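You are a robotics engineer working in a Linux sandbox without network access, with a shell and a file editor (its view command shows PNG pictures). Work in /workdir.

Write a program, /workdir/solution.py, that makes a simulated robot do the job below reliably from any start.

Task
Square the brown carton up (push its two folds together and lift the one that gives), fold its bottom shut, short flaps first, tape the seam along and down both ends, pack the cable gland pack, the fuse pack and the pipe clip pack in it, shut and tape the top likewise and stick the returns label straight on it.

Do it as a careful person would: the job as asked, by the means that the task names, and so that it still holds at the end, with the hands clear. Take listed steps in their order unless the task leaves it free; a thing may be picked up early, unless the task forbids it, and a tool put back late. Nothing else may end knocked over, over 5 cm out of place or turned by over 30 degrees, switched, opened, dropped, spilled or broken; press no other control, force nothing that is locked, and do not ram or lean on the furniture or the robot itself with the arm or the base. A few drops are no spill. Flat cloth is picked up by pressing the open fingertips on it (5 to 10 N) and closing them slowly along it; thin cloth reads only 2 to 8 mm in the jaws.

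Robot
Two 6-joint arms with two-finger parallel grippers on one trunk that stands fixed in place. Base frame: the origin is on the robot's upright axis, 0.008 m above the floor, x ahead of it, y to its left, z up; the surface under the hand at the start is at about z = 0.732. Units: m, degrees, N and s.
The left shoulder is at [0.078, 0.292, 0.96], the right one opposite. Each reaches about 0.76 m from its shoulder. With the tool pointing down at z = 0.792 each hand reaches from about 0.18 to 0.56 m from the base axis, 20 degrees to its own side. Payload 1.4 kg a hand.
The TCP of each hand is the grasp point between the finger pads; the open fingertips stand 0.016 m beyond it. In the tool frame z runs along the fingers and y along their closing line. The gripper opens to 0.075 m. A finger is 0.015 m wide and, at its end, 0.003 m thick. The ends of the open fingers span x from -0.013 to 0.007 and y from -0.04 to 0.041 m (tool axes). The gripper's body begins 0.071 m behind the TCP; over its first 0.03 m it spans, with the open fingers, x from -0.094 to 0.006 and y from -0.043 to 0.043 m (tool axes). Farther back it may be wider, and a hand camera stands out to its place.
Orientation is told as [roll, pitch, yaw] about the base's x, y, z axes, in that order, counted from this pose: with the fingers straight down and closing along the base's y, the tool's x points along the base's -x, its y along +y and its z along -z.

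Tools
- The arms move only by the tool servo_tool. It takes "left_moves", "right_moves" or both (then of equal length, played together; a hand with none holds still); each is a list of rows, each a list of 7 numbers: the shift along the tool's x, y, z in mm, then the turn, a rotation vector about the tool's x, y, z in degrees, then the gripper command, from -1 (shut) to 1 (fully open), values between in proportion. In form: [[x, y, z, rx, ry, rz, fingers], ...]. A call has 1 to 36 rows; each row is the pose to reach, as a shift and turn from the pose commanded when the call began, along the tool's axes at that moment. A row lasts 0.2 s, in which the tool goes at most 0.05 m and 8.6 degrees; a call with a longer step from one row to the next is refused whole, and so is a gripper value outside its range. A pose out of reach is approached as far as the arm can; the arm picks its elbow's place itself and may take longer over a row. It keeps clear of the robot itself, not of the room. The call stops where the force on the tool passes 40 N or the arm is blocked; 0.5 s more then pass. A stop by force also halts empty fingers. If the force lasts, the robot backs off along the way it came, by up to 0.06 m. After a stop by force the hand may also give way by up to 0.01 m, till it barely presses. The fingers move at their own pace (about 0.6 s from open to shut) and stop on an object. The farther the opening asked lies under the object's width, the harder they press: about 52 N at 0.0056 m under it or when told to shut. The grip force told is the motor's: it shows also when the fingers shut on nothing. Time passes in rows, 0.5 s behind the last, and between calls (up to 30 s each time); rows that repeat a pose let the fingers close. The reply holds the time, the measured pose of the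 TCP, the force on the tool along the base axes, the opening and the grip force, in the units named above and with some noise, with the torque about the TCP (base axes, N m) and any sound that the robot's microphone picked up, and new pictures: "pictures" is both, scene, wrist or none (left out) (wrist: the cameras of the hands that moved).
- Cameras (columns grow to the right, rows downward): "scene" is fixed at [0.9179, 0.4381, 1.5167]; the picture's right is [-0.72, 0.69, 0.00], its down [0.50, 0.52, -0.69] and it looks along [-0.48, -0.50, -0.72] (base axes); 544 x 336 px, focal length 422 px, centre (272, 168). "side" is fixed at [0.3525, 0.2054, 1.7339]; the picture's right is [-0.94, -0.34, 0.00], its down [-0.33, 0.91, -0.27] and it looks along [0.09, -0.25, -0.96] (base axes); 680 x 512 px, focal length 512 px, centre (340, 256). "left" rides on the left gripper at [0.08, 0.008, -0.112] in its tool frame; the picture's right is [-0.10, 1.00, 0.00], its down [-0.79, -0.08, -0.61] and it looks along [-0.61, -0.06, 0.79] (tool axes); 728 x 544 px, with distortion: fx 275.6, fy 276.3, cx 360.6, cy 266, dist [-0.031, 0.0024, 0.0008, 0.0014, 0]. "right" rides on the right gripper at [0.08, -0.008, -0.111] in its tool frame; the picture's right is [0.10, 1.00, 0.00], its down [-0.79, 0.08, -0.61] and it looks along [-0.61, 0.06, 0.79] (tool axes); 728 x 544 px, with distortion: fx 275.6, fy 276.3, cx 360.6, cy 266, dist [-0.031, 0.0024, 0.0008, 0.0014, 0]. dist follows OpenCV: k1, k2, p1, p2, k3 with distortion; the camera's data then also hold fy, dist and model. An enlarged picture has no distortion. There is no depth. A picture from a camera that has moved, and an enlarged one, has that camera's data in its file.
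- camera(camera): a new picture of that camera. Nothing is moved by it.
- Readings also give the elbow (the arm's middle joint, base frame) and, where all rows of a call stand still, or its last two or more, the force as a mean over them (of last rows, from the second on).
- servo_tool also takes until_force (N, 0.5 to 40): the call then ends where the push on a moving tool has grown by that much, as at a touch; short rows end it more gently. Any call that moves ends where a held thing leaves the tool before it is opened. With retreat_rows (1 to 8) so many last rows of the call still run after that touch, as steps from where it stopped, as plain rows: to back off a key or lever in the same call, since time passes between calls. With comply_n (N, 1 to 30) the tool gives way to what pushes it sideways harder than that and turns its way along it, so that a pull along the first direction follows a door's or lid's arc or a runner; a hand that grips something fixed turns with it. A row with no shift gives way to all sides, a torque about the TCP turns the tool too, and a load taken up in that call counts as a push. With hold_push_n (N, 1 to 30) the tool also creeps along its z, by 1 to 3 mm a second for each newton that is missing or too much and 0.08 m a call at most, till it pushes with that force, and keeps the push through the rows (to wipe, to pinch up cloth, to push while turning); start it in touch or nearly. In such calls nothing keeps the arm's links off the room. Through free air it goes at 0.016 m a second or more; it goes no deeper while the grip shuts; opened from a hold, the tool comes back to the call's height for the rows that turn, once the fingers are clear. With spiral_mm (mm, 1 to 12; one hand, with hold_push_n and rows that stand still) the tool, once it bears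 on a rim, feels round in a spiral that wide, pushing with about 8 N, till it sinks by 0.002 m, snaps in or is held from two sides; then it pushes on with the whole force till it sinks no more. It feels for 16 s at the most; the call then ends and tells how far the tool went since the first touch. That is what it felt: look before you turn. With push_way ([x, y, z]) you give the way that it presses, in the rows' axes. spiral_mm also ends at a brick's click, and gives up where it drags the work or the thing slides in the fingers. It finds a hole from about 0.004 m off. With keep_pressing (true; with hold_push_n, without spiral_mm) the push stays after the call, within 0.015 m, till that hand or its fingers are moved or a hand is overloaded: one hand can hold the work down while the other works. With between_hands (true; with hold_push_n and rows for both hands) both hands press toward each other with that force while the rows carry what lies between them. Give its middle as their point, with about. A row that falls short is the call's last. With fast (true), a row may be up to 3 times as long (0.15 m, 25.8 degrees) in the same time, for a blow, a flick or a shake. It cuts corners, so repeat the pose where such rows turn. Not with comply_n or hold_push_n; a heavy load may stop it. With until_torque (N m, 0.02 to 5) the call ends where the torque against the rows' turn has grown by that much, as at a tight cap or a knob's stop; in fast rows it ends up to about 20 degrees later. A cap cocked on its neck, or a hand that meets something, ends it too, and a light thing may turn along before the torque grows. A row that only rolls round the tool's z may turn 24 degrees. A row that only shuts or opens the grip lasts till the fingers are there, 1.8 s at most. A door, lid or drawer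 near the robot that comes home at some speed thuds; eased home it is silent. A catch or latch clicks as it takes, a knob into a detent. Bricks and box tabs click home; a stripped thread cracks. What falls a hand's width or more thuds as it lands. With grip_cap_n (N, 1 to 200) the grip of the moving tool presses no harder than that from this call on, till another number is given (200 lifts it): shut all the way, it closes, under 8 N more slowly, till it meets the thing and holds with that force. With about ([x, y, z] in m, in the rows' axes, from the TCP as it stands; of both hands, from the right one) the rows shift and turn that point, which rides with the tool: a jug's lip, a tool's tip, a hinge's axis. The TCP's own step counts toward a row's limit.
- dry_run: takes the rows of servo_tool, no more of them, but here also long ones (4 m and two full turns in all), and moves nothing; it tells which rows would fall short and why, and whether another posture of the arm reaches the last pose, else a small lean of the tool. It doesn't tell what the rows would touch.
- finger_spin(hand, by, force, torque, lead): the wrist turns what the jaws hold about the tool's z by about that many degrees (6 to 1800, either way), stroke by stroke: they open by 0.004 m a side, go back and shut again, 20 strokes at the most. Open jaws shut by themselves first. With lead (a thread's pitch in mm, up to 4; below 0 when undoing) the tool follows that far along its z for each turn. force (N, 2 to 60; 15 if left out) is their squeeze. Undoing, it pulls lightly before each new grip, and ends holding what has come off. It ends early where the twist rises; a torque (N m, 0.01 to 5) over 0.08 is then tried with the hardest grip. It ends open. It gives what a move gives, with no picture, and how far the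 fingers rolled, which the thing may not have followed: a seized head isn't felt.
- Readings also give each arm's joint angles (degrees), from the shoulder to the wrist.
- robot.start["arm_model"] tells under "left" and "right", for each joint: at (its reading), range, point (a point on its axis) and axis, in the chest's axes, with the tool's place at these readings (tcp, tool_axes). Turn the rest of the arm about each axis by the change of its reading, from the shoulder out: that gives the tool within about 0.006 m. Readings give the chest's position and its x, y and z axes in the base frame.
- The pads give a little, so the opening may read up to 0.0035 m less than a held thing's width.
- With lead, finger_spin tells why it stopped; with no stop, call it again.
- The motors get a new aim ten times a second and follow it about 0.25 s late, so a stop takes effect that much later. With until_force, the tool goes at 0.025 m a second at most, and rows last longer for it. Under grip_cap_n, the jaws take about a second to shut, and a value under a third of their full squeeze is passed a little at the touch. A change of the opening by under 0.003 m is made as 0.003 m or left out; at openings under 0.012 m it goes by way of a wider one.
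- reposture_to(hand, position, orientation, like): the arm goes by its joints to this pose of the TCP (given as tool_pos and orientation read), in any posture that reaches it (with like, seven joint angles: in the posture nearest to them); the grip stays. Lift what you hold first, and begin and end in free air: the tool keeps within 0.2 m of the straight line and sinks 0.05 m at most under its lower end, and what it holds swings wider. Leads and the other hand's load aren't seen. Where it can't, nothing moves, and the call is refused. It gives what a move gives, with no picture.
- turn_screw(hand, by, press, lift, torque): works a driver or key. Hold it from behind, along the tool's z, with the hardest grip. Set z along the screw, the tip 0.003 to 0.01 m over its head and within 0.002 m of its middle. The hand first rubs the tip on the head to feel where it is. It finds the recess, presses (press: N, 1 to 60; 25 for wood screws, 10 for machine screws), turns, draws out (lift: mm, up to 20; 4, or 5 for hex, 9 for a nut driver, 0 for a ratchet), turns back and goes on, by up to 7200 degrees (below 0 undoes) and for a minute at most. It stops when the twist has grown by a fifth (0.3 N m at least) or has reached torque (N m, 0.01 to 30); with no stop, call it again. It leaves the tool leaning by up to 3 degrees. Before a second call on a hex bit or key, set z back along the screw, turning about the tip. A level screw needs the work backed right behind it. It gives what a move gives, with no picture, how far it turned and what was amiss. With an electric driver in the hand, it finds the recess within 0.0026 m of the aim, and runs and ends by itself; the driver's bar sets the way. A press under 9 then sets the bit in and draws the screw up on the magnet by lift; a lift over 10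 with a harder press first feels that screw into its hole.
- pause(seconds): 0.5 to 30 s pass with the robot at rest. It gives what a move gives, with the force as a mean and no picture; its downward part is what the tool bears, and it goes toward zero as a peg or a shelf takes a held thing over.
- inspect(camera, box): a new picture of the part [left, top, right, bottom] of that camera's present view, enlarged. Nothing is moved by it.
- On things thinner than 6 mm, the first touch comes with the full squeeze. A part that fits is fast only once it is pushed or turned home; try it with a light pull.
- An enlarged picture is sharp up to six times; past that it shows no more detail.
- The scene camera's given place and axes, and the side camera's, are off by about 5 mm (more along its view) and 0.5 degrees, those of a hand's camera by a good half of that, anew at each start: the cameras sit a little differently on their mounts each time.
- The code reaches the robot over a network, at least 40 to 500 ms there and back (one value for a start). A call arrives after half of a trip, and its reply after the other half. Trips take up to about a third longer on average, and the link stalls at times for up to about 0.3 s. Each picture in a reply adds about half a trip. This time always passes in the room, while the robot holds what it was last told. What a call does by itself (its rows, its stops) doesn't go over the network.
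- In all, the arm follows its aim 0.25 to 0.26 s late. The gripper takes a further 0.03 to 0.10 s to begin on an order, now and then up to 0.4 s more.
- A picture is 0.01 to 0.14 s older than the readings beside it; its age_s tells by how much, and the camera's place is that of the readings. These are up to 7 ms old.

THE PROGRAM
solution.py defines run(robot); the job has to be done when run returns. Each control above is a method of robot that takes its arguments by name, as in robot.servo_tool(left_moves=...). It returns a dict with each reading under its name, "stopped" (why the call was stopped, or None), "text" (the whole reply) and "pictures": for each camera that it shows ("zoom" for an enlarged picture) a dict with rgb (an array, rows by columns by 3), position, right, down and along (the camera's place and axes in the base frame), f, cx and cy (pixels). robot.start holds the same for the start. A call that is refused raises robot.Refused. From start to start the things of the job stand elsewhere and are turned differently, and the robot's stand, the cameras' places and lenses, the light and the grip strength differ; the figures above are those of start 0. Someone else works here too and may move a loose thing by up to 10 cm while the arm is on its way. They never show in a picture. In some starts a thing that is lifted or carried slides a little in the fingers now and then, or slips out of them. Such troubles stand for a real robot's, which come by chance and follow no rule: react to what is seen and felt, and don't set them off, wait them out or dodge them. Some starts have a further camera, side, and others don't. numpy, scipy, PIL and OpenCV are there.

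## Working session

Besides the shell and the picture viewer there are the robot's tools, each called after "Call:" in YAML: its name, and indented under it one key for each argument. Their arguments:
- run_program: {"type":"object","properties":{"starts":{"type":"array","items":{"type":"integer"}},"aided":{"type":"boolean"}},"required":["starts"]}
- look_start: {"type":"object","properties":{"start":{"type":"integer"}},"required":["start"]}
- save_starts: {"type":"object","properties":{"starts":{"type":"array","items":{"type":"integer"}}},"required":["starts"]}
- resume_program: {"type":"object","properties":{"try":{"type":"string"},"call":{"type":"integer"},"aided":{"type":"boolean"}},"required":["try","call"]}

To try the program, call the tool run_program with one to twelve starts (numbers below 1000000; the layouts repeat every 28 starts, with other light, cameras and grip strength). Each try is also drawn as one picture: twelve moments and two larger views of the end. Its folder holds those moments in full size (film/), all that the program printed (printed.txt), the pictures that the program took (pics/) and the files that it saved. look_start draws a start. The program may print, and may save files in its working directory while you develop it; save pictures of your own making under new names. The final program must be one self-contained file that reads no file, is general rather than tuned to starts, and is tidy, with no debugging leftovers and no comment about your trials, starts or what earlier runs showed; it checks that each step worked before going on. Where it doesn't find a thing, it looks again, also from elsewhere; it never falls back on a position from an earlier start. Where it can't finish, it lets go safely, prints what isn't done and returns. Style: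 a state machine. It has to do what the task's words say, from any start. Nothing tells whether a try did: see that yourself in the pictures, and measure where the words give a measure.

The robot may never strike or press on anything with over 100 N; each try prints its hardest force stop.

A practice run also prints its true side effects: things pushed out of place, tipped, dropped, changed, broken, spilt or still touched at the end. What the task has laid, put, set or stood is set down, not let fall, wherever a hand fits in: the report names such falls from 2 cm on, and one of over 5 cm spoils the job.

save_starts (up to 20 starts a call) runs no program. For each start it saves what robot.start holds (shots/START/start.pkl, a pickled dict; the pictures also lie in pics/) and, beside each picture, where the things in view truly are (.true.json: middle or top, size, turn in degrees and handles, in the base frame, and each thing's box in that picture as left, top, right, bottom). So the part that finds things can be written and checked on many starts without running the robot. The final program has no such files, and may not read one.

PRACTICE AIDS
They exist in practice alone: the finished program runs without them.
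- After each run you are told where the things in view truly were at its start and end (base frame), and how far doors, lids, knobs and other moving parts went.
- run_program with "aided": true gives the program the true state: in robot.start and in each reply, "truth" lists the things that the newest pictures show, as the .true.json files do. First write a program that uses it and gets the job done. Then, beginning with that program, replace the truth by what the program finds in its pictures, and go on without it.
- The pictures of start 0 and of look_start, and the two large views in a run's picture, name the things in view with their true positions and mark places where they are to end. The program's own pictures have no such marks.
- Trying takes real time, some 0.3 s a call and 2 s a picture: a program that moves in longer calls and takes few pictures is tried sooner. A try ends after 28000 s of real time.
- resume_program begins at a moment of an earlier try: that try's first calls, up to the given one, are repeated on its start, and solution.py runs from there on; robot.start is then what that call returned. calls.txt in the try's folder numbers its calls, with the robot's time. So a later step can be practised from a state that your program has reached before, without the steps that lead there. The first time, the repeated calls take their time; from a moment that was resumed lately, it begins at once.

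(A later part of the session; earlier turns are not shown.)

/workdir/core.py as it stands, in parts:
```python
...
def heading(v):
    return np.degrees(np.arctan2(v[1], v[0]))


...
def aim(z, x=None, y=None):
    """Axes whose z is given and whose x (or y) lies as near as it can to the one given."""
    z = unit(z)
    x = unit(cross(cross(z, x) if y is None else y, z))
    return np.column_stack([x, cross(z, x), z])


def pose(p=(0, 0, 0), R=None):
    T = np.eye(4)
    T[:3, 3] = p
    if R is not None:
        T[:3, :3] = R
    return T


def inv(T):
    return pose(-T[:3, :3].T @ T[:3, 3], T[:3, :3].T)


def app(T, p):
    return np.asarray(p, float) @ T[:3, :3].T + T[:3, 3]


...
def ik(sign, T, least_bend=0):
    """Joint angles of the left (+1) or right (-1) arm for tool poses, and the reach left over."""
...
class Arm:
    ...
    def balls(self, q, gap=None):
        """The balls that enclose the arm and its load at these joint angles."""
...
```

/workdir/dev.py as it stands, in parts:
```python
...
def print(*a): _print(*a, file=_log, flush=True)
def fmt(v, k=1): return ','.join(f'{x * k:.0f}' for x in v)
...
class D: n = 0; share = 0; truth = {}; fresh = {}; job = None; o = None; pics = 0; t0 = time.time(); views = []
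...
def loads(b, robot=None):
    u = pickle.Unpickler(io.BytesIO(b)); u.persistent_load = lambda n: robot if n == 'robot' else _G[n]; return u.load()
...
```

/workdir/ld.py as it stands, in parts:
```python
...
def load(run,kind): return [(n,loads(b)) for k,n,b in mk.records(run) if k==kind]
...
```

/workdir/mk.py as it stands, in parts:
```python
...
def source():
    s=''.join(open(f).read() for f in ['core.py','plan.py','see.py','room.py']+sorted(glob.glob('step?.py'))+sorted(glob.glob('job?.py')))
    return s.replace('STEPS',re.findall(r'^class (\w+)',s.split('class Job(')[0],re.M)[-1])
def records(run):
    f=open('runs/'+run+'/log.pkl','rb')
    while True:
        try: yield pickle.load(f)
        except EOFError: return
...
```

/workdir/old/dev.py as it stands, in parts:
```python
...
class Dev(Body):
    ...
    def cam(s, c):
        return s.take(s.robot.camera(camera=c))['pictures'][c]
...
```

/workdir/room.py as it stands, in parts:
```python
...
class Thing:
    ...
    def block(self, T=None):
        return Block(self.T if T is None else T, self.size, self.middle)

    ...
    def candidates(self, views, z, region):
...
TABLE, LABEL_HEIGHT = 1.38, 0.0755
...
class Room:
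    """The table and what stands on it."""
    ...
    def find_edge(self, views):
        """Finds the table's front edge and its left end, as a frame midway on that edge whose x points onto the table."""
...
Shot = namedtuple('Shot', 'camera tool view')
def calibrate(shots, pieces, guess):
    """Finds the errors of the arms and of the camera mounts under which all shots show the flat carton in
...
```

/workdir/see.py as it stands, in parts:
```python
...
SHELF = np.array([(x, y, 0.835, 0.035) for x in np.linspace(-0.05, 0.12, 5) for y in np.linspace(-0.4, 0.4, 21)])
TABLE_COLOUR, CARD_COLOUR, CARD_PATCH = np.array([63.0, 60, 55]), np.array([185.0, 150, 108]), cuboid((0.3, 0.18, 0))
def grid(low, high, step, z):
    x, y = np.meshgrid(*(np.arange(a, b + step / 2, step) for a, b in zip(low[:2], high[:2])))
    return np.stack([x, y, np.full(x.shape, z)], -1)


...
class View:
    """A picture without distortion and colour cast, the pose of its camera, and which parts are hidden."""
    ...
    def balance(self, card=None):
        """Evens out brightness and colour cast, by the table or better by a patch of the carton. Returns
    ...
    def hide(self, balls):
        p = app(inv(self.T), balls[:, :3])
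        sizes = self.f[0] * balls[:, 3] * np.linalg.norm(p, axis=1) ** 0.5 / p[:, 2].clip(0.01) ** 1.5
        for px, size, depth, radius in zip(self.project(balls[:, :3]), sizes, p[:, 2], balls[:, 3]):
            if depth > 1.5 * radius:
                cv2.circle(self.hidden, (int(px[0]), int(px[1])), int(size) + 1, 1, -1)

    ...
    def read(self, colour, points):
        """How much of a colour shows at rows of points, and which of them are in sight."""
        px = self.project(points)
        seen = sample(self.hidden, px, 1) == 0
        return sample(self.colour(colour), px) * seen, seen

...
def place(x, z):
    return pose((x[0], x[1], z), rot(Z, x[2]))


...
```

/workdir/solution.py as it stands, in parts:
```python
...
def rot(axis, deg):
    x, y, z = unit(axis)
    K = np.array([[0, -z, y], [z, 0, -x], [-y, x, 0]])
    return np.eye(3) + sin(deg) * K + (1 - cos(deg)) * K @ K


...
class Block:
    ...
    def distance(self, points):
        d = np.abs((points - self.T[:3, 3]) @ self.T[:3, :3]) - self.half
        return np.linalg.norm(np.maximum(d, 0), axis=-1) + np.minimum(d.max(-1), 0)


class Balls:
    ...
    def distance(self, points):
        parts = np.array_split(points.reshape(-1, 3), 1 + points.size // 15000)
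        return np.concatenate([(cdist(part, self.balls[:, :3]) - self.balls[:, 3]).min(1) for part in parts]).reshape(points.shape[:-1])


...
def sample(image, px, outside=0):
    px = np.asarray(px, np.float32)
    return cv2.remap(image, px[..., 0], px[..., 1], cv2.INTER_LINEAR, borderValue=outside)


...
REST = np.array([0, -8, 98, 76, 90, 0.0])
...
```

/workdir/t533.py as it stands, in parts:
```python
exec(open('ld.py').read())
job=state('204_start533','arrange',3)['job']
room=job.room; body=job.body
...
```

View /workdir/v/g568.png

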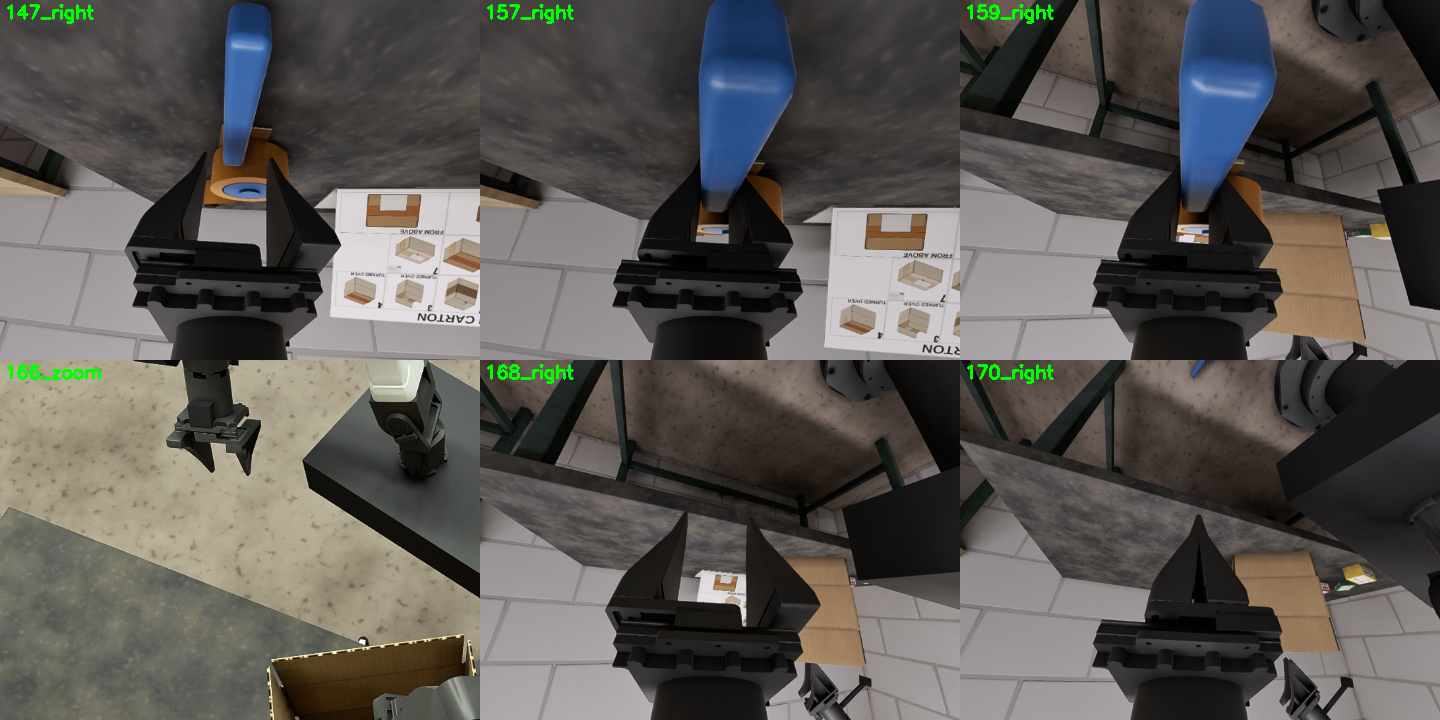

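View /workdir/v/m.png

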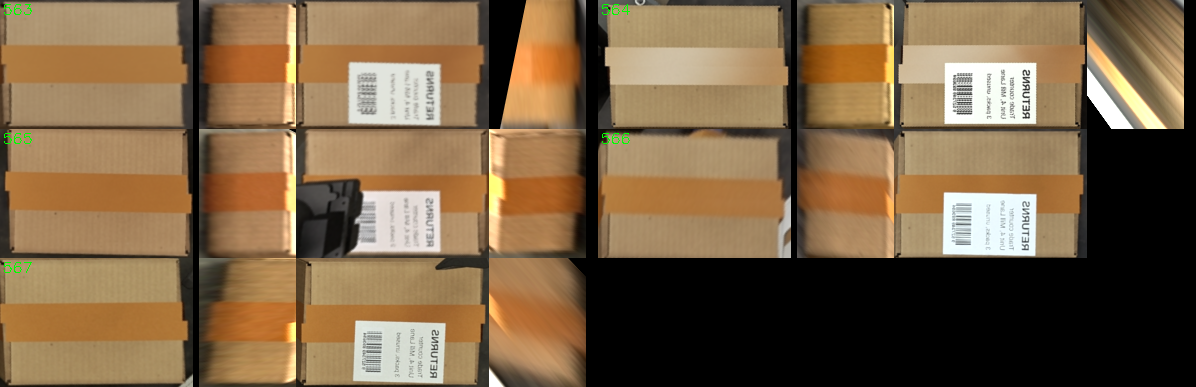

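```bash
cd /workdir && grep -n "^class Room" -A 75 room.py; cat ld.py; cat e.py; grep -n "class View" -A 95 see.py
```

```text
197:class Room:
198-    """The table and what stands on it."""
199-
200-    def __init__(self):
201-        self.z, self.edge = 0.74, None
202-        self.flat = Blank('carton', 'brown', ajar(FLAT), (0.37, 0.25, 0.013), (0, 0), MIDDLE_PART, range(-180, 0, 10))
203-        self.gun = Gun('tape gun', 'blue', [HUB, HANDLE], (0.307, 0.125, 0.058), (-0.038, -0.003),
204-                       RIGHT_PART, range(-90, 91, 9), GUN)
205-        self.label = Thing('returns label', 'white', [cuboid((0.076, 0.114, 0.0002), (0, 0, LABEL_HEIGHT))],
206-                           (0.12, 0.118, 0.075), (0, 0.026), LEFT_PART, range(-180, 0, 10))
207-        self.leaflet = Thing('leaflet', 'white', [app(SLANT, cuboid((0.42, 0.002, 0.303), (0, 0, 0.1515)))],
208-                             (0.42, 0.193, 0.265), (0, 0.0965), BACK_PART, range(-160, -39, 5))
209-        self.packs = [Thing(name, colour, [cuboid(size, (0, 0, size[2] / 2))], size, (0, 0), LEFT_PART, range(0, 180, 12), pack_load(size))
210-                      for name, colour, size in (('cable gland pack', 'yellow', (0.1, 0.054, 0.04)),
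211-                                                 ('pipe clip pack', 'red', (0.095, 0.05, 0.038)),
212-                                                 ('fuse pack', 'green', (0.078, 0.054, 0.02)))]
213-
214-    def around(self, *without):
215-        """What the arms have to keep clear of, apart from the carton."""
216-        blocks = [Block(pose((0.5, 0, self.z - 0.1)), (2, 3, 0.2)),
217-                  Block(self.leaflet.T @ SLANT, (0.42, 0.1, 0.31), (0, 0.05, 0.155))]
218-        if self.label not in without:
219-            blocks.append(Block(self.label.T, (0.076, 0.114, 0.002), (0, 0, LABEL_HEIGHT)))
220-        loose = [thing for thing in [self.gun] + self.packs if thing not in without and thing.T is not None and thing.held is None]
221-        return blocks + [thing.block() for thing in [self.label] + loose]
222-
223-    def find_edge(self, views):
224-        """Finds the table's front edge and its left end, as a frame midway on that edge whose x points onto the table."""
225-        spots = grid((0, -0.7), (1.4, 1.0), 0.005, self.z)
226-        light, seen = np.moveaxis([view.read('light', spots) for view in views], 1, 0)
227-        light = np.ma.median(np.ma.masked_array(light, seen == 0), 0).filled(np.nan).astype(np.float32)
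228-        for thing in (self.flat, self.leaflet):
229-            light[thing.block().distance(spots) < 0.01] = np.nan
230-
231-        def darkening(T, low, high):
232-            lines = grid(low, high, 0.005, 0)
233-            outer, inner = (sample(light, (app(T, lines + d * X) - spots[0, 0]) / 0.005, np.nan) for d in (-0.01, 0.01))
234-            score = np.nansum(np.clip(outer - inner, -0.04, 0.04), 0)
235-            return score.max(), T @ pose(lines[0, score.argmax(), 0] * X)
236-
237-        front = max((darkening(pose(self.flat.T[:3, 3], rot(Z, heading(self.leaflet.T[:, 1]) + turn)), (-0.3, -0.4), (-0.09, 0.6))
238-                     for turn in range(-22, 23)), key=lambda found: found[0])[1]
239-        corner = darkening(front @ pose(R=rot(Z, -90)), (-0.8, 0.05), (-0.62, 0.65))[1]
240-        self.edge = corner @ pose(TABLE / 2 * X, rot(Z, 90))
241-
242-    def inset(self, points):
243-        """How far points are from the table's front edge and ends."""
244-        x, y, _ = np.moveaxis(app(inv(self.edge), points), -1, 0)
245-        return np.minimum(x, TABLE / 2 - np.abs(y))
246-
247-
248-class Carton:
249-    """The opened carton: its frame, the angle at its corners and the angles of its upper and lower flaps. From
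250-    being lifted until it is seen again, there are other poses in which it may have come to rest. Likewise its
251-    flaps may have sprung up after a setback."""
252-
253-    def __init__(self, B, corner=90.0, upper=OPENED, lower=OPENED):
254-        self.B, self.corner, self.upper, self.lower = B, corner, upper, lower
255-        self.others, self.sprung = [], False
256-
257-    def pieces(self):
258-        return carton_pieces(self.B, self.upper, self.lower, self.corner)
259-
260-    def ends(self):
261-        """How far down and up it extends in its own frame."""
262-        return [sign * (0.0525 + 0.074 * max(0, cos(min(angles)))) for sign, angles in ((-1, self.lower), (1, self.upper))]
263-
264-    def with_flaps(self, angles):
265-        """The angles of the upper flaps, with some of them changed."""
266-        return [angles.get(side, angle) for side, angle in enumerate(self.upper)]
267-
268-    def upper_end(self):
269-        return 'top' if self.lower == SHUT else 'bottom'
270-
271-    def squeeze(self):
272-        """The force with which it is held between two hands: less while it is an open tube."""
import mk,sys,glob
exec(compile(mk.source()+open('dev.py').read(),'solution.py','exec')); print=_print
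def load(run,kind): return [(n,loads(b)) for k,n,b in mk.records(run) if k==kind]
def state(run,name,k=0): return [e for n,e in load(run,'state') if e['state']==name][k]
def draw(v,*shapes,w=None):
    im=(v.rgb*(1-0.4*v.hidden[...,None]*[0,1,0])).clip(0,255).astype('u1')[...,::-1].copy()
    for pieces,c in zip(shapes,[(0,255,0),(0,0,255),(255,0,255)]*9):
        for p in v.project(v.outline(pieces,0.006)[0]): cv2.circle(im,(int(p[0]+.5),int(p[1]+.5)),1,c,-1)
    return im
def sheet(ims,cols,w):
    h=w*3//4; o=[]
    for i in ims:
        k=min(w/i.shape[1],h/i.shape[0]); i=cv2.resize(i,None,fx=k,fy=k,interpolation=cv2.INTER_AREA)[:h,:w]; c=np.zeros((h,w,3),'u1'); c[:i.shape[0],:i.shape[1]]=i; o.append(c)
    o+=[o[0]*0]*(-len(o)%cols); cv2.imwrite('v/m.png',np.vstack([np.hstack(o[i:i+cols]) for i in range(0,len(o),cols)]))
def true_pose(name,T):
    t=T[{'carton':'brown carton','tape gun':'blue tape gun'}.get(name,name)]; R=rot(Z,t['yaw'])
    p=np.array(t['centre'])+R@{'carton':[.075,0,0],'tape gun':[.038,.003,0],'leaflet':[0,-.0965,0]}.get(name,[0,0,0]); p[2]=T['fuse pack']['foot_top_z'][0]
    return pose(p,R)
def exact(T):
    ref={'':(0,0),' left wall':(-.035,0),' back wall':(.15,0),' right wall':(.185,0)}
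    for e,s in (('top',1),('bottom',-1)): ref.update({' front %s flap'%e:(0,s*.088),' back %s flap'%e:(.15,s*.088),' left %s flap'%e:(-.035,s*.0845),' right %s flap'%e:(.185,s*.0845)})
    a=np.array([(*v,0) for k,v in ref.items() if 'brown carton'+k in T])-[.075,0,0]; b=np.array([T['brown carton'+k]['centre'] for k in ref if 'brown carton'+k in T])
    r=least_squares(lambda x:(app(place(x,0),a)-b)[:,:2].ravel(),[*b.mean(0)[:2],T['brown carton']['yaw']]); return np.r_[r.x,T['brown carton']['centre'][2]-.002]
def fits(run,*ns,w=400,cols=4):
    V={n:e['view'] for n,e in [(n,loads(b)) for k,n,b in mk.records(run) if k=='view' and any(m-5<=n<=m for m in ns)]}
    sheet([draw(V[k],e['pieces']) for n,e in load(run,'fit') if n in ns for k in e['views']],cols,w)
def arms_at(run,m): return [loads(b)['arms'] for k,n,b in mk.records(run) if k in('move','view') and n==m][0]
def pics(run,*ns): return [loads(b)['view'].rgb.clip(0,255).astype('u1')[...,::-1] for k,n,b in mk.records(run.replace('_','_start')) if k=='view' and n in ns]
def vw(run,n): return [loads(b) for k,m,b in mk.records(run.replace('_','_start')) if k=='view' and m==n][0]
from sub import *
sub('job1.py',"""                for out, up in ((0, 0.005), (0.035, 0.01), (0.035, 0.06))[:1 if path[k][2, 3] > self.room.z + 0.18 > 0 else 3]:
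""","""                over = np.clip(self.room.z + 0.2 - path[k][2, 3], 0.015, 0.06)
                for out, up in ((0, 0.005), (0.035, 0.01), (0.035, over)):
""")
sub('job4.py',"for y in (-0.02, 0.12)","for y in (-0.06, 0.09)")
23:class View:
24-    """A picture without distortion and colour cast, the pose of its camera, and which parts are hidden."""
25-
26-    def __init__(self, picture, gains=(1, 1, 1), tint=0):
27-        self.f = np.array([picture['f'], picture.get('fy', picture['f'])])
28-        self.centre = np.array([picture['cx'], picture['cy']]) - 0.5
29-        self.T = pose(picture['position'], aim(picture['along'], x=picture['right']))
30-        rgb = np.asarray(picture['rgb'], np.float32)
31-        if picture.get('dist') is not None:
32-            K = np.eye(3)
33-            K[:2] = np.column_stack([np.diag(self.f), self.centre])
34-            rgb = cv2.undistort(rgb + 1, K, np.array(picture['dist'], float)) - 1
35-        self.hidden = cv2.dilate(np.uint8(rgb.max(-1) < 0), np.ones((5, 5)))
36-        self.gains, self.tint = np.float32(gains), tint
37-        self.rgb = cv2.GaussianBlur(rgb.clip(0), (0, 0), 0.7) * self.gains
38-        self.colours = {}
39-
40-    def balance(self, card=None):
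41-        """Evens out brightness and colour cast, by the table or better by a patch of the carton. Returns
42-        the gains that do it and how brown the table looks then."""
43-        table = self.rgb[self.mask([cuboid((0.5, 1.0, 0), (0.55, 0, 0.74))]) > self.hidden]
44-        patch = self.rgb[self.mask([] if card is None else [card]) > self.hidden]
45-        if len(table) > 500:
46-            table = table[table.sum(1).argsort()[len(table) // 6:len(table) // 2]].mean(0)
47-            gains = CARD_COLOUR / np.median(patch, 0) if len(patch) > 100 else np.sqrt(TABLE_COLOUR / table)
48-            gains = np.float32(gains * TABLE_COLOUR.sum() / (gains @ table))
49-            self.gains, self.tint = self.gains * gains, max(0, (gains * table) @ [1, 0, -1])
50-            self.rgb, self.colours = self.rgb * gains, {}
51-        return self.gains, self.tint
52-
53-    def hide(self, balls):
54-        p = app(inv(self.T), balls[:, :3])
55-        sizes = self.f[0] * balls[:, 3] * np.linalg.norm(p, axis=1) ** 0.5 / p[:, 2].clip(0.01) ** 1.5
56-        for px, size, depth, radius in zip(self.project(balls[:, :3]), sizes, p[:, 2], balls[:, 3]):
57-            if depth > 1.5 * radius:
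58-                cv2.circle(self.hidden, (int(px[0]), int(px[1])), int(size) + 1, 1, -1)
59-
60-    def colour(self, name):
61-        """How much each pixel is of a colour, from 0 to 1. The white label of a pack counts with its colour."""
62-        if name not in self.colours:
63-            r, g, b = np.moveaxis(np.log(self.rgb + 6), -1, 0)
64-            warm, dull = r - g, g - b
65-            strong = ramp(np.ptp(self.rgb, axis=-1), *((7, 14) if name == 'green' else (12, 24)))
66-            red = ramp(warm, 0.35, 0.6) * ramp(warm - dull, 0.1, 0.3)
67-            yellow = ramp(dull - 2 * warm.clip(0), 0.12, 0.3) * ramp(dull, 0.25, 0.4) * ramp(warm, -0.2, -0.1)
68-            like = {'red': lambda: strong * red,
69-                    'yellow': lambda: strong * yellow,
70-                    'green': lambda: strong * ramp(-warm, 0.15, 0.35) * ramp(dull, 0, 0.12),
71-                    'blue': lambda: strong * ramp(b - r, 0.3, 0.55) * ramp(-dull, 0.05, 0.15),
72-                    'brown': lambda: (ramp(self.rgb[..., 0] - self.rgb[..., 2] - self.tint, 6, 20) * (1 - red) * (1 - yellow)
73-                                      * ramp(r - b, 0.26, 0.4) * ramp(warm, 0.02, 0.1)),
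74-                    'orange': lambda: strong * ramp(r - b, 0.2, 1.4),
75-                    'tape': lambda: strong * ramp(r - b, 0.8, 1),
76-                    'white': lambda: ramp(self.rgb.min(-1), 120, 180) * (1 - ramp(np.abs(r - b), 0.15, 0.3)),
77-                    'light': lambda: g / 6}[name]().astype(np.float32)
78-            if name in ('red', 'yellow', 'green'):
79-                patches = cv2.morphologyEx(np.uint8(like > 0.5), cv2.MORPH_CLOSE, np.ones((5, 5)))
80-                filled = np.zeros_like(like)
81-                for patch in cv2.findContours(patches, cv2.RETR_EXTERNAL, cv2.CHAIN_APPROX_SIMPLE)[0]:
82-                    cv2.fillConvexPoly(filled, cv2.convexHull(patch), 1)
83-                like = cv2.morphologyEx(np.maximum(like, filled * ramp(self.rgb.min(-1), 70, 100)), cv2.MORPH_CLOSE, np.ones((5, 5)))
84-            self.colours = dict([*self.colours.items(), (name, like)][-2:])
85-        return self.colours[name]
86-
87-    def read(self, colour, points):
88-        """How much of a colour shows at rows of points, and which of them are in sight."""
89-        px = self.project(points)
90-        seen = sample(self.hidden, px, 1) == 0
91-        return sample(self.colour(colour), px) * seen, seen
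92-
93-    def project(self, points):
94-        p = app(inv(self.T), points)
95-        return (p[..., :2] / np.maximum(p[..., 2:], 0.002) * self.f + self.centre).clip(-20000, 20000)
96-
97-    def rays(self, px):
98-        """The directions, in the camera's axes, in which it sees pixels."""
99-        xy = (px - self.centre) / self.f
100-        return np.concatenate([xy, np.ones_like(xy[..., :1])], -1)
101-
102-    def mask(self, pieces):
103-        """Where convex pieces lie in the picture."""
104-        mask = np.zeros(self.hidden.shape, np.uint8)
105-        for piece in pieces:
106-            cv2.fillConvexPoly(mask, cv2.convexHull(self.project(piece).round().astype(np.int32)), 1)
107-        return mask
108-
109-    def outline(self, pieces, step):
110-        """Points on the outline of convex pieces, their outward normals in the picture, and the corners
111-        they lie between."""
112-        corners = np.concatenate(pieces)
113-        px = self.project(corners)
114-        ahead = app(inv(self.T), corners)[:, 2] > 0.02
115-        first, found, hulls = 0, [], []
116-        for piece in pieces:
117-            hull = first + cv2.convexHull(px[first:first + len(piece)].astype(np.float32), returnPoints=False)[:, 0]
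118-            first += len(piece)
```

```bash
cd /workdir && cat dev.py | cut -c1-260 | head -90; grep -n "class Eyes" -A 55 see.py room.py | cut -d- -f3-
```

```text
# ================================================================ development harness (not part of the final program)
import pickle, io, time, traceback
np.set_printoptions(precision=3, suppress=True, linewidth=160)
_G = globals(); _print = print; _log = _pk = None
def print(*a): _print(*a, file=_log, flush=True)
def fmt(v, k=1): return ','.join(f'{x * k:.0f}' for x in v)
def leeway(sign, T):
    q, slack = ik(sign, T); return np.minimum(np.minimum(q - JOINT_LOW, JOINT_HIGH - q).min(-1), slack * 1000)
class D: n = 0; share = 0; truth = {}; fresh = {}; job = None; o = None; pics = 0; t0 = time.time(); views = []
class Counted:
    def __init__(s, r): s.r = r; s.start = r.start; s.Refused = r.Refused
    def __getattr__(s, name):
        def call(**kw):
            D.n += 1
            o = getattr(s.r, name)(**kw)
            if name in ('camera', 'inspect'): D.fresh = {t['name']: t for t in o.get('truth') or []}; D.truth.update(D.fresh); D.o = o
            return o
        return call
class Pk(pickle.Pickler):
    def persistent_id(s, o):
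        if isinstance(o, Counted): return 'robot'
        if isinstance(o, type) and _G.get(o.__name__) is o: return o.__name__
def dumps(o):
    f = io.BytesIO(); Pk(f).dump(o); return f.getvalue()
def loads(b, robot=None):
    u = pickle.Unpickler(io.BytesIO(b)); u.persistent_load = lambda n: robot if n == 'robot' else _G[n]; return u.load()
def _vget(v):
    d = dict(v.__dict__, colours={}); d['rgb'] = cv2.imencode('.jpg', (v.rgb / v.gains).clip(0, 255).round().astype('u1'), [1, 97, 7, 0x111111])[1]; d['hidden'] = cv2.imencode('.png', v.hidden)[1]; return d
def _vset(v, d):
    v.__dict__.update(d); v.rgb = cv2.imdecode(d['rgb'], 1).astype('f4') * v.gains; v.hidden = cv2.imdecode(d['hidden'], 0)
View.__getstate__, View.__setstate__ = _vget, _vset
def patch(cls):
    def deco(f):
        old = getattr(cls, f.__name__); setattr(cls, f.__name__, lambda s, *a, **k: f(old, s, *a, **k)); return _G.get(f.__name__)
    return deco
def record(kind, **k): pickle.dump((kind, D.n, dumps(dict(k, truth=D.truth, fresh=list(D.fresh)))), _pk); _pk.flush()
def carton_text():
    c = D.fresh.get('brown carton')
    d = {''.join(w[0] for w in n.split()[2:]): t['now'] for n, t in D.fresh.items() if 'now' in t}
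    w = d.get('lw', d.get('rw', 180 - d.get('bw', 999)))
    return 'wall %.0f ' % w + ' '.join(f'{k}={v:.0f}' for k, v in sorted(d.items()) if k[-1] == 'f' and abs(v) > 1.5) + (' @%s y%.0f t%.0f' % (fmt(np.add(c['centre'], D.fresh.get('brown carton back wall', c)['centre']), 500), c['yaw'], c['tilt']) if c else '')
def arm_text(a): return f"{a.name[0]} {fmt(app(a.T, a.contact), 1000)} e {fmt(a.error(), 1000)} F {fmt(a.push())} g {a.gap * 1000:.0f}"
def hooks():
    @patch(Body)
    def take(old, s, o):
        D.fresh = {t['name']: t for t in o.get('truth') or []}; D.truth.update(D.fresh); D.o = o
        if o.get('stopped'): print('!STOP', D.n, o['stopped'][:150])
        for k in o:
            if 'out of reach' in k: print('!SHORT', D.n, k[:5], str(o[k])[-90:])
        h = re.findall('heard: (.*)', o.get('text', ''))
        if h and h != ['rip']: print('!SOUND', D.n, h)
        return old(s, o)
    @patch(Body)
    def play(old, s, rows, options):
        for arm in rows[0]:
            T = np.array([r[arm][0] for r in rows]); T = T[leeway(arm.sign, T).argmin()]
            if leeway(arm.sign, T) < 0.01: print('!reach', D.n + 1, arm.name, ik(arm.sign, T)[0].round(0))
        r = old(s, rows, options)
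        who = [f for f in traceback.extract_stack() if f.name not in ('play', '<lambda>', 'move', 'go')][-1]
        print(' ', D.n, who.name, ' | '.join(arm_text(a) for a in rows[0]), '#', carton_text(), 'rip' * ('rip' in s.heard))
        record('move', arms=s.arms); return r
    @patch(Eyes)
    def view(old, s, camera, box=None):
        v = old(s, camera, box); v.n = D.n; record('view', view=v, camera=camera, arms=s.body.arms); return v
    @patch(Carton)
    def find(old, s, views, loose):
        r = old(s, views, loose); print('~', D.n, 'carton', r, len(views), 'tape %.2f' % s.agreement(views), fmt(s.B[:3, 3], 1000), 'y%.1f c%.0f' % (heading(s.B[:, 0]), s.corner), fmt(s.upper), '#', carton_text()); record('fit', views=[v.n for v in views], pie
    @patch(Thing)
    def find(old, s, views, *a):
        r = old(s, views, *a)
        if s.T is not None: record('fit', views=[v.n for v in views], pieces=[app(s.T, p) for p in s.pieces])
        if len(views) < 9: t = D.truth.get(s.name.replace('tape', 'blue tape').replace('carton', 'brown carton')); print('~', D.n, s.name, r, len(views), 'share %.2f' % D.share, r and (fmt(s.T[:2, 3], 1000), round(heading(s.T[:, 0]))), t and (fmt(t['centre'], 
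        return r
    @patch(Thing)
    def find_hold(old, s, view, tool, held):
        r = old(s, view, tool, held); views = [view]; t = D.fresh.get(s.name.replace('tape', 'blue tape'))
        if r is not None: record('fit', views=[v.n for v in views], pieces=[app(tool @ inv(r), p) for p in s.pieces]); d = inv(held) @ r
        print('~', D.n, 'hold', r is not None and (fmt(d[:3, 3], 1000), fmt(rotvec(d[:3, :3])), fmt(app(tool @ inv(r), s.middle), 1000)), t and (fmt(t['centre'], 1000), t['tilt'])); return r
    def fit2(*a, fit=fit):
        r = fit(*a); D.share = r[1]; return r
    _G['fit'] = fit2
    @patch(Job)
    def enter(old, s, state):
        record('state', job=s, state=state.__name__); print('=', D.n, state.__name__, '%.0fs' % (time.time() - D.t0), carton_text())
        if state.__name__ in UNTIL and D.n > (RESUME or {'n': 0})['n']:
            UNTIL.remove(state.__name__)
            if state.__name__ not in UNTIL: return None
        try: return old(s, state)
see.py:225:class Eyes:
    """The cameras, with what is known about their colour cast and how they sit on their mounts."""

    def __init__(self, body):
        self.body = body
        pictures = body.robot.start['pictures']
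        self.fixed = {name: dict(pictures[name], rgb=np.shape(pictures[name]['rgb']))
                      for name in ('scene', 'side') if name in pictures}
        self.tones, self.zoom_tones = dict.fromkeys(pictures, ()), dict.fromkeys(self.fixed, ())
        self.mounts = {name: pose() for name in pictures}

    def view(self, camera, box=None):
        if box is None:
            view = View(self.body.robot.camera(camera=camera)['pictures'][camera], *self.tones[camera])
        else:
            view = View(self.body.robot.inspect(camera=camera, box=box)['pictures']['zoom'], *self.zoom_tones[camera])
        for arm in self.body.arms:
            if arm.name == camera:
                view.T = arm.T @ inv(arm.told) @ view.T
        view.T = view.T @ self.mounts[camera]
        for arm in self.body.arms:
            view.hide(arm.balls(arm.q))
        view.hide(SHELF)
        return view

    def close_up(self, camera, point, radius):
        """An enlarged view of a place from a fixed camera, or None if it lies outside its picture."""
        data = self.fixed[camera]
        way = np.subtract(point, data['position'])
        scale = data['f'] / (way @ data['along'])
        middle = np.array([data['cx'] + scale * (way @ data['right']), data['cy'] + scale * (way @ data['down'])])
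        low, high = (np.clip(middle + s * scale * radius, 0, data['rgb'][1::-1]).astype(int) for s in (-1, 1))
        return self.view(camera, [*low.tolist(), *high.tolist()]) if (high - low > scale * radius).all() else None

    def balance_close_ups(self, card):
        """Enlarged pictures have a colour cast of their own."""
        for camera in self.fixed:
            view = self.close_up(camera, card.mean(0), 0.35)
            self.zoom_tones[camera] = view.balance(card) if view else self.tones[camera]

    def close_ups(self, point, radius):
        return [view for view in (self.close_up(camera, point, radius) for camera in self.fixed) if view]
```

```bash
cd /workdir && mkdir -p ec && cat > er.py <<'E'
import sys,json,glob,os,time,pickle; A=sys.argv[1:]; sys.argv=sys.argv[:1]
import mk
exec(compile(mk.source()+open('dev.py').read(),'solution.py','exec')); print=_print
arms=[loads(b) for k,n,b in mk.records('204_start533') if k=='move' and n<4][0]['arms']
MOUNT={'left':pose((.08,.008,-.112),aim([-.61,-.06,.79],x=[-.1,1,0])),'right':pose((.08,-.008,-.111),aim([-.61,.06,.79],x=[.1,1,0]))}
for run in A:
  if os.path.exists('ec/%s.pk'%run): continue
  try:
    t0=time.time(); F=sorted(glob.glob('runs/%s/pics/*.png'%run)); F=[f for f in F if int(os.path.basename(f).split('_')[0])>0]
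    F=F[:min(i for i,f in enumerate(F) if 'zoom' in f)]; cam=lambda f:f[:-4].split('_')[-1]
    k=max(i for i,f in enumerate(F) if cam(f)=='scene'); q={'left':REST+[10,0,0,0,0,0],'right':REST+[10,0,0,0,0,0]}; S=[]
    for f in F[:k+24]:
        d=json.load(open(f[:-4]+'.json')); d['rgb']=cv2.imread(f)[...,::-1]; S.append((cam(f),d))
    def view(c,d,tone=()):
        v=View(d,*tone); told=pose()
        if c in MOUNT:
            told=v.T@inv(MOUNT[c]); q[c]=ik(1 if c=='left' else -1,told)[0]
        for a in arms: v.hide(a.balls(q[a.name],0))
        v.hide(SHELF); return told,v
    room=Room(); V={c:view(c,d)[1] for c,d in S[:k]}
    for v in V.values(): v.balance()
    found=[t.candidates(list(V.values()),room.z,t.region) for t in (room.flat,room.leaflet)]
    room.flat.T,room.leaflet.T=(place(s[0][1],room.z) for s in found)
    tones={c:v.balance(app(room.flat.T,CARD_PATCH)) for c,v in V.items()}
    shots=[Shot(c,*view(c,d,tones[c])) for c,d in S[k:]]
    e,m,x=calibrate(shots,room.flat.pieces,[*room.flat.T[:2,3],heading(room.flat.T[:,0]),room.z])
    views,room.z=[s.view for s in shots],x[3]; room.flat.T=place(x,room.z); room.find_edge(views)
    spots=grid((0,-0.7),(1.4,1.0),0.005,room.z); R=[v.read('light',spots) for v in views]
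    pickle.dump(dict(z=room.z,flat=room.flat.T,leaflet=room.leaflet.T,edge=room.edge,R=[(a.astype('f2'),b) for a,b in R]),open('ec/%s.pk'%run,'wb'))
    print(run,fmt(room.edge[:3,3],1000),round(heading(room.edge[:,0])),'%.0fs'%(time.time()-t0),flush=True)
  except Exception as ex: print(run,'ERR',repr(ex),flush=True)
E
export OMP_NUM_THREADS=1 OPENBLAS_NUM_THREADS=1
(timeout 120 python3 er.py 206_start568 & timeout 120 python3 er.py 199_start540; wait); grep -n "^def sample" -A 8 see.py core.py room.py; grep -n "^def grid" -A 6 see.py core.py room.py; grep -n "^TABLE" *.py | head -3
```

```text
206_start568 113,-63,740 1 7s
199_start540 273,-134,739 14 8s
see.py:18:def sample(image, px, outside=0):
see.py-19-    px = np.asarray(px, np.float32)
see.py-20-    return cv2.remap(image, px[..., 0], px[..., 1], cv2.INTER_LINEAR, borderValue=outside)
see.py-21-
see.py-22-
see.py-23-class View:
see.py-24-    """A picture without distortion and colour cast, the pose of its camera, and which parts are hidden."""
see.py-25-
see.py-26-    def __init__(self, picture, gains=(1, 1, 1), tint=0):
see.py:9:def grid(low, high, step, z):
see.py-10-    x, y = np.meshgrid(*(np.arange(a, b + step / 2, step) for a, b in zip(low[:2], high[:2])))
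see.py-11-    return np.stack([x, y, np.full(x.shape, z)], -1)
see.py-12-
see.py-13-
see.py-14-def ramp(value, low, high):
see.py-15-    return np.clip((value - low) / (high - low), 0, 1)
room.py:165:TABLE, LABEL_HEIGHT = 1.38, 0.0755
see.py:6:TABLE_COLOUR, CARD_COLOUR, CARD_PATCH = np.array([63.0, 60, 55]), np.array([185.0, 150, 108]), cuboid((0.3, 0.18, 0))
solution.py:656:TABLE_COLOUR, CARD_COLOUR, CARD_PATCH = np.array([63.0, 60, 55]), np.array([185.0, 150, 108]), cuboid((0.3, 0.18, 0))
```

```bash
cd /workdir && export OMP_NUM_THREADS=1 OPENBLAS_NUM_THREADS=1
L=($(ls runs | grep -E '^(199|200|205|206)_start')); echo ${#L[@]}
(timeout 130 python3 er.py ${L[@]:0:15} >ec/a.log & timeout 130 python3 er.py ${L[@]:15} >ec/b.log; wait); grep ERR ec/*.log
cat > ee.py <<'E'
import sys,glob,pickle,time; A=sys.argv[1:]; sys.argv=sys.argv[:1]
import mk
exec(compile(mk.source(),'solution.py','exec'))
class V:
    def __init__(s,r): s.r=r
    def read(s,c,p): return s.r[0].astype('f4'),s.r[1]
ims=[]
for f in sorted(sum((glob.glob('ec/*%s*.pk'%a) for a in A or ['']),[])):
    d=pickle.load(open(f,'rb')); room=Room(); room.z,room.flat.T,room.leaflet.T=d['z'],d['flat'],d['leaflet']; t=time.time()
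    room.find_edge([V(r) for r in d['R']]); D=inv(d['edge'])@room.edge
    txt='%s %.0f,%.0f %.0f'%(f[-6:-3],D[0,3]*1000,D[1,3]*1000,heading(D[:,0])); print(txt,end=' | ')
    if abs(D[0,3])>.012 or abs(D[1,3])>.02 or abs(heading(D[:,0]))>2.1:
        l,s=np.moveaxis([V(r).read(0,0) for r in d['R']],1,0); m=np.ma.median(np.ma.masked_array(l,s==0),0).filled(0)
        im=cv2.cvtColor(((m-.5)*600).clip(0,255).astype('u1'),8)
        for E,c in((d['edge'],(0,0,255)),(room.edge,(0,255,0))):
            for p in [*app(E,[(0,y,0) for y in np.arange(-.69,.7,.04)]),*app(E,[(x,.69,0) for x in np.arange(0,.7,.04)])]: cv2.circle(im,(int(p[0]/.005),int((p[1]+.7)/.005)),1,c,-1)
        cv2.putText(im,txt,(90,14),0,.5,(0,255,255),1); ims.append(im)
print('\n%.1fs'%(time.time()-t),len(ims))
if ims: ims=ims[:10]; ims+=[ims[0]*0]*(-len(ims)%5); cv2.imwrite('v/e.png',np.vstack([np.hstack(ims[i:i+5]) for i in range(0,len(ims),5)]))
E
python3 - <<'E'
s=open('room.py').read()
a=s.index("        spots = grid((0, -0.7), (1.4, 1.0), 0.005, self.z)"); b=s.index("        self.edge = corner @ pose(TABLE / 2 * X")
s=s[:a]+'''        spots = grid((0, -0.7), (1.4, 1.0), 0.005, self.z)
        bare = np.all([thing.block().distance(spots) > 0.01 for thing in (self.flat, self.leaflet)], 0)
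        charts = [np.where(seen & bare, light, np.nan) for light, seen in (view.read('light', spots) for view in views)]

        def contrast(T, low, high):
            lines = grid(low, high, 0.005, 0)
            outer, inner = ((app(T, lines + d * X) - spots[0, 0]) / 0.005 for d in (-0.0075, 0.0075))
            steps = np.nan_to_num([sample(chart, outer, np.nan) - sample(chart, inner, np.nan) for chart in charts]).clip(-0.04, 0.04)
            score = sum(np.abs(part.sum(1)).sum(0) for part in np.array_split(steps, 5, 1))
            return score.max(), T @ pose(lines[0, score.argmax(), 0] * X)

        front = max((contrast(pose(self.flat.T[:3, 3], rot(Z, heading(self.leaflet.T[:, 1]) + turn)), (-0.3, -0.4), (-0.09, 0.6))
                     for turn in range(-22, 23)), key=lambda found: found[0])[1]
        corner = contrast(front @ pose(R=rot(Z, -90)), (-0.8, 0.05), (-0.62, 0.65))[1]
'''+s[b:]
s=s.replace('''as a frame midway on that edge whose x points onto the table."""''','''as a frame midway on that edge whose x points onto the table.
        What shows beyond an edge is lighter than the table in some views and darker in others, so each counts by itself."""''')
open('room.py','w').write(s)
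E
timeout 100 python3 ee.py
```

```text
30
539 10,-5 0 | 540 -5,-5 -0 | 541 5,-10 -0 | 542 5,-10 0 | 543 10,-5 0 | 544 5,-10 0 | 545 5,-10 -0 | 546 16,8 -1 | 547 5,-5 -0 | 548 10,-5 0 | 549 20,-10 -0 | 550 5,0 -0 | 551 1,3 -1 | 552 -2,-3 1 | 553 9,-17 1 | 554 10,-10 0 | 555 10,-5 -0 | 556 -1,-8 1 | 557 5,0 0 | 558 5,-0 -0 | 559 25,-3 1 | 560 5,-5 0 | 561 10,8 -1 | 562 5,0 0 | 563 10,-5 -0 | 564 10,-5 0 | 565 10,-2 -1 | 566 5,-12 1 | 567 5,-10 0 | 568 156,-73 12 | 
0.3s 4
```

View /workdir/v/e.png

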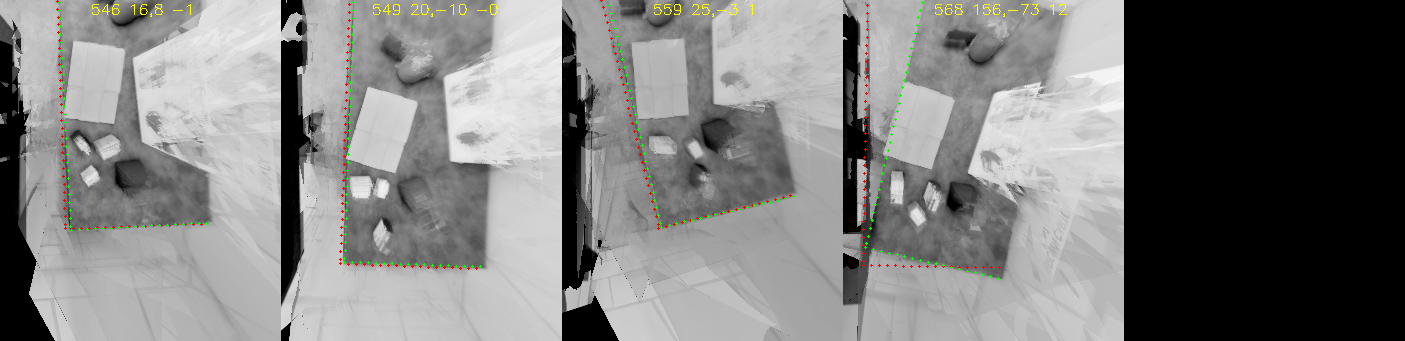

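```bash
cd /workdir && export OMP_NUM_THREADS=1 OPENBLAS_NUM_THREADS=1
python3 - <<'E'
s=open('room.py').read()
s=s.replace("self.edge = corner @ pose(TABLE / 2 * X, rot(Z, 90))","self.edge = corner @ pose((TABLE / 2 - 0.005, -0.007, 0), rot(Z, 90))")
open('room.py','w').write(s)
E
L=($(ls runs | grep -E '^19[0-8]_start5' | awk -F_ '!s[$2]++' | head -22)); echo ${#L[@]}
(timeout 55 python3 er.py ${L[@]:0:11} >ec/a.log & timeout 55 python3 er.py ${L[@]:11} >ec/b.log; wait); grep ERR ec/*.log
timeout 60 python3 ee.py; python3 mk.py final && cp solution.py old/final_207.py && diff old/final_205.py solution.py | grep -c '^>' ; python3 -c "import solution"
```

```text
22
511 0,0 0 | 512 0,0 0 | 513 0,0 -0 | 514 0,0 0 | 515 0,0 0 | 516 0,0 0 | 517 0,0 -0 | 522 0,0 -0 | 523 0,0 -0 | 524 0,0 -0 | 525 0,0 0 | 526 0,0 0 | 527 0,0 -0 | 528 0,0 0 | 539 3,-0 0 | 540 -12,0 -0 | 541 -2,-5 -0 | 542 -2,-5 0 | 543 3,-0 0 | 544 -2,-5 0 | 545 -2,-5 -0 | 546 9,13 -1 | 547 -2,-0 -0 | 548 3,0 0 | 549 13,-5 -0 | 550 -2,5 -0 | 551 -6,9 -1 | 552 -9,1 1 | 553 2,-12 1 | 554 3,-5 0 | 555 3,0 -0 | 556 -8,-3 1 | 557 -2,5 0 | 558 -2,5 -0 | 559 17,2 1 | 560 -2,-0 0 | 561 3,13 -1 | 562 -2,5 0 | 563 3,-0 -0 | 564 3,-0 0 | 565 3,3 -1 | 566 -2,-8 1 | 567 -2,-5 0 | 568 148,-70 12 | 
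0.3s 4
11
```

```bash
cd /workdir && sed "s#mk.source()#open('old/final_205.py').read()#" ee.py > ee_old.py && timeout 40 python3 ee_old.py start51 start52; cmp solution.py old/final_207.py && diff old/final_205.py solution.py
```

```text
511 2,5 0 | 512 37,-31 4 | 513 2,-0 -0 | 514 -3,0 0 | 515 -3,0 0 | 516 2,-0 0 | 517 2,0 -0 | 522 2,-5 -0 | 523 2,-5 -0 | 524 2,-5 -0 | 525 2,-5 0 | 526 -3,0 0 | 527 -7,-5 1 | 528 1,-8 1 | 
0.1s 1
1140c1140,1141
<         """Finds the table's front edge and its left end, as a frame midway on that edge whose x points onto the table."""
---
>         """Finds the table's front edge and its left end, as a frame midway on that edge whose x points onto the table.
>         What shows beyond an edge is lighter than the table in some views and darker in others, so each counts by itself."""
1142,1145c1143,1144
<         light, seen = np.moveaxis([view.read('light', spots) for view in views], 1, 0)
<         light = np.ma.median(np.ma.masked_array(light, seen == 0), 0).filled(np.nan).astype(np.float32)
<         for thing in (self.flat, self.leaflet):
<             light[thing.block().distance(spots) < 0.01] = np.nan
---
>         bare = np.all([thing.block().distance(spots) > 0.01 for thing in (self.flat, self.leaflet)], 0)
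>         charts = [np.where(seen & bare, light, np.nan) for light, seen in (view.read('light', spots) for view in views)]
1147c1146
<         def darkening(T, low, high):
---
>         def contrast(T, low, high):
1149,1150c1148,1150
<             outer, inner = (sample(light, (app(T, lines + d * X) - spots[0, 0]) / 0.005, np.nan) for d in (-0.01, 0.01))
<             score = np.nansum(np.clip(outer - inner, -0.04, 0.04), 0)
---
>             outer, inner = ((app(T, lines + d * X) - spots[0, 0]) / 0.005 for d in (-0.0075, 0.0075))
>             steps = np.nan_to_num([sample(chart, outer, np.nan) - sample(chart, inner, np.nan) for chart in charts]).clip(-0.04, 0.04)
>             score = sum(np.abs(part.sum(1)).sum(0) for part in np.array_split(steps, 5, 1))
1153c1153
<         front = max((darkening(pose(self.flat.T[:3, 3], rot(Z, heading(self.leaflet.T[:, 1]) + turn)), (-0.3, -0.4), (-0.09, 0.6))
---
>         front = max((contrast(pose(self.flat.T[:3, 3], rot(Z, heading(self.leaflet.T[:, 1]) + turn)), (-0.3, -0.4), (-0.09, 0.6))
1155,1156c1155,1156
<         corner = darkening(front @ pose(R=rot(Z, -90)), (-0.8, 0.05), (-0.62, 0.65))[1]
<         self.edge = corner @ pose(TABLE / 2 * X, rot(Z, 90))
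---
>         corner = contrast(front @ pose(R=rot(Z, -90)), (-0.8, 0.05), (-0.62, 0.65))[1]
>         self.edge = corner @ pose((TABLE / 2 - 0.005, -0.007, 0), rot(Z, 90))
```

Call:
save_starts:
  starts: [568]

```text
shots/568: start.pkl, pics/000_scene.true.json, pics/000_right.true.json, pics/000_left.true.json, pics/000_side.true.json
```

View /workdir/v/e.png

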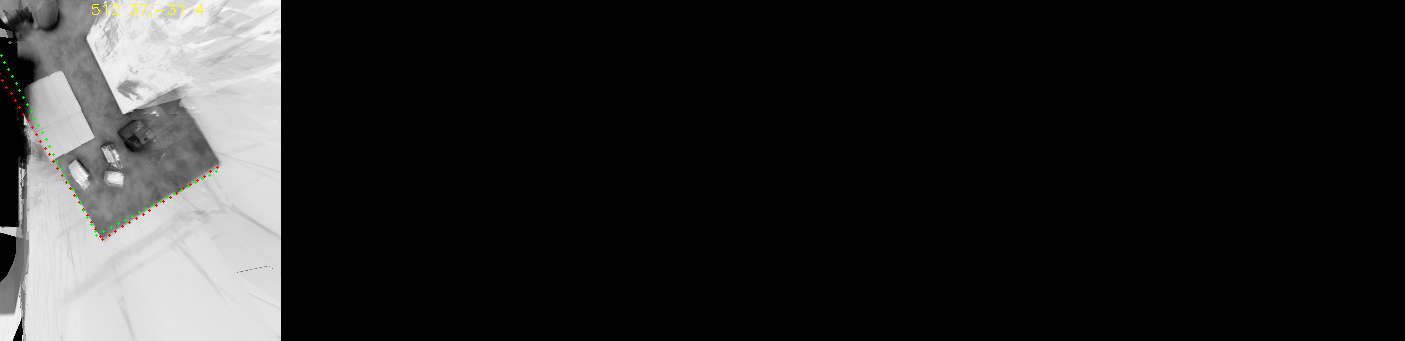

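```bash
cd /workdir && cmp solution.py old/final_207.py && mkdir -p old/src207 && cp core.py plan.py see.py room.py step?.py job?.py old/src207/ && echo saved
```

```text
saved
```

```bash
cd /workdir && timeout 20 python3 - <<'E'
import glob,os,collections,time
B=collections.defaultdict(list)
for d in glob.glob('runs/*_start*'): B[int(d[5:].split('_')[0])].append(d)
for r in sorted(B):
    if (len(B[r])>8 and r>120) or r>=205:
        t=[os.path.getmtime(d+'/calls.txt') for d in B[r] if os.path.exists(d+'/calls.txt')]
        p=max((os.path.getmtime(d) for k in B if k<r for d in B[k]),default=0)
        n=[sum(1 for _ in open(d+'/calls.txt')) for d in B[r] if os.path.exists(d+'/calls.txt')]
        print(r,len(B[r]),len(t),'ends after prev (min)',sorted(round((x-p)/60) for x in t),'calls',sorted(n))
E
```

```text
134 10 10 ends after prev (min) [-29984430, -29984430, -29984430, -29984430, -29984430, -29984430, -29984430, -29984430, -29984430, -29984430] calls [80, 227, 454, 704, 712, 718, 750, 788, 809, 876]
137 12 6 ends after prev (min) [-29984473, -29984473, -29984473, -29984473, -29984473, -29984473] calls [250, 427, 684, 754, 763, 864]
205 8 8 ends after prev (min) [-29985828, -29985828, -29985828, -29985828, -29985828, -29985828, -29985828, -29985828] calls [715, 721, 722, 745, 748, 784, 844, 883]
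206 6 6 ends after prev (min) [-29985860, -29985860, -29985860, -29985860, -29985860, -29985860] calls [218, 725, 726, 737, 749, 750]
```

Call:
save_starts:
  starts: [568]

```text
shots/568: start.pkl, pics/000_scene.true.json, pics/000_right.true.json, pics/000_left.true.json, pics/000_side.true.json
```

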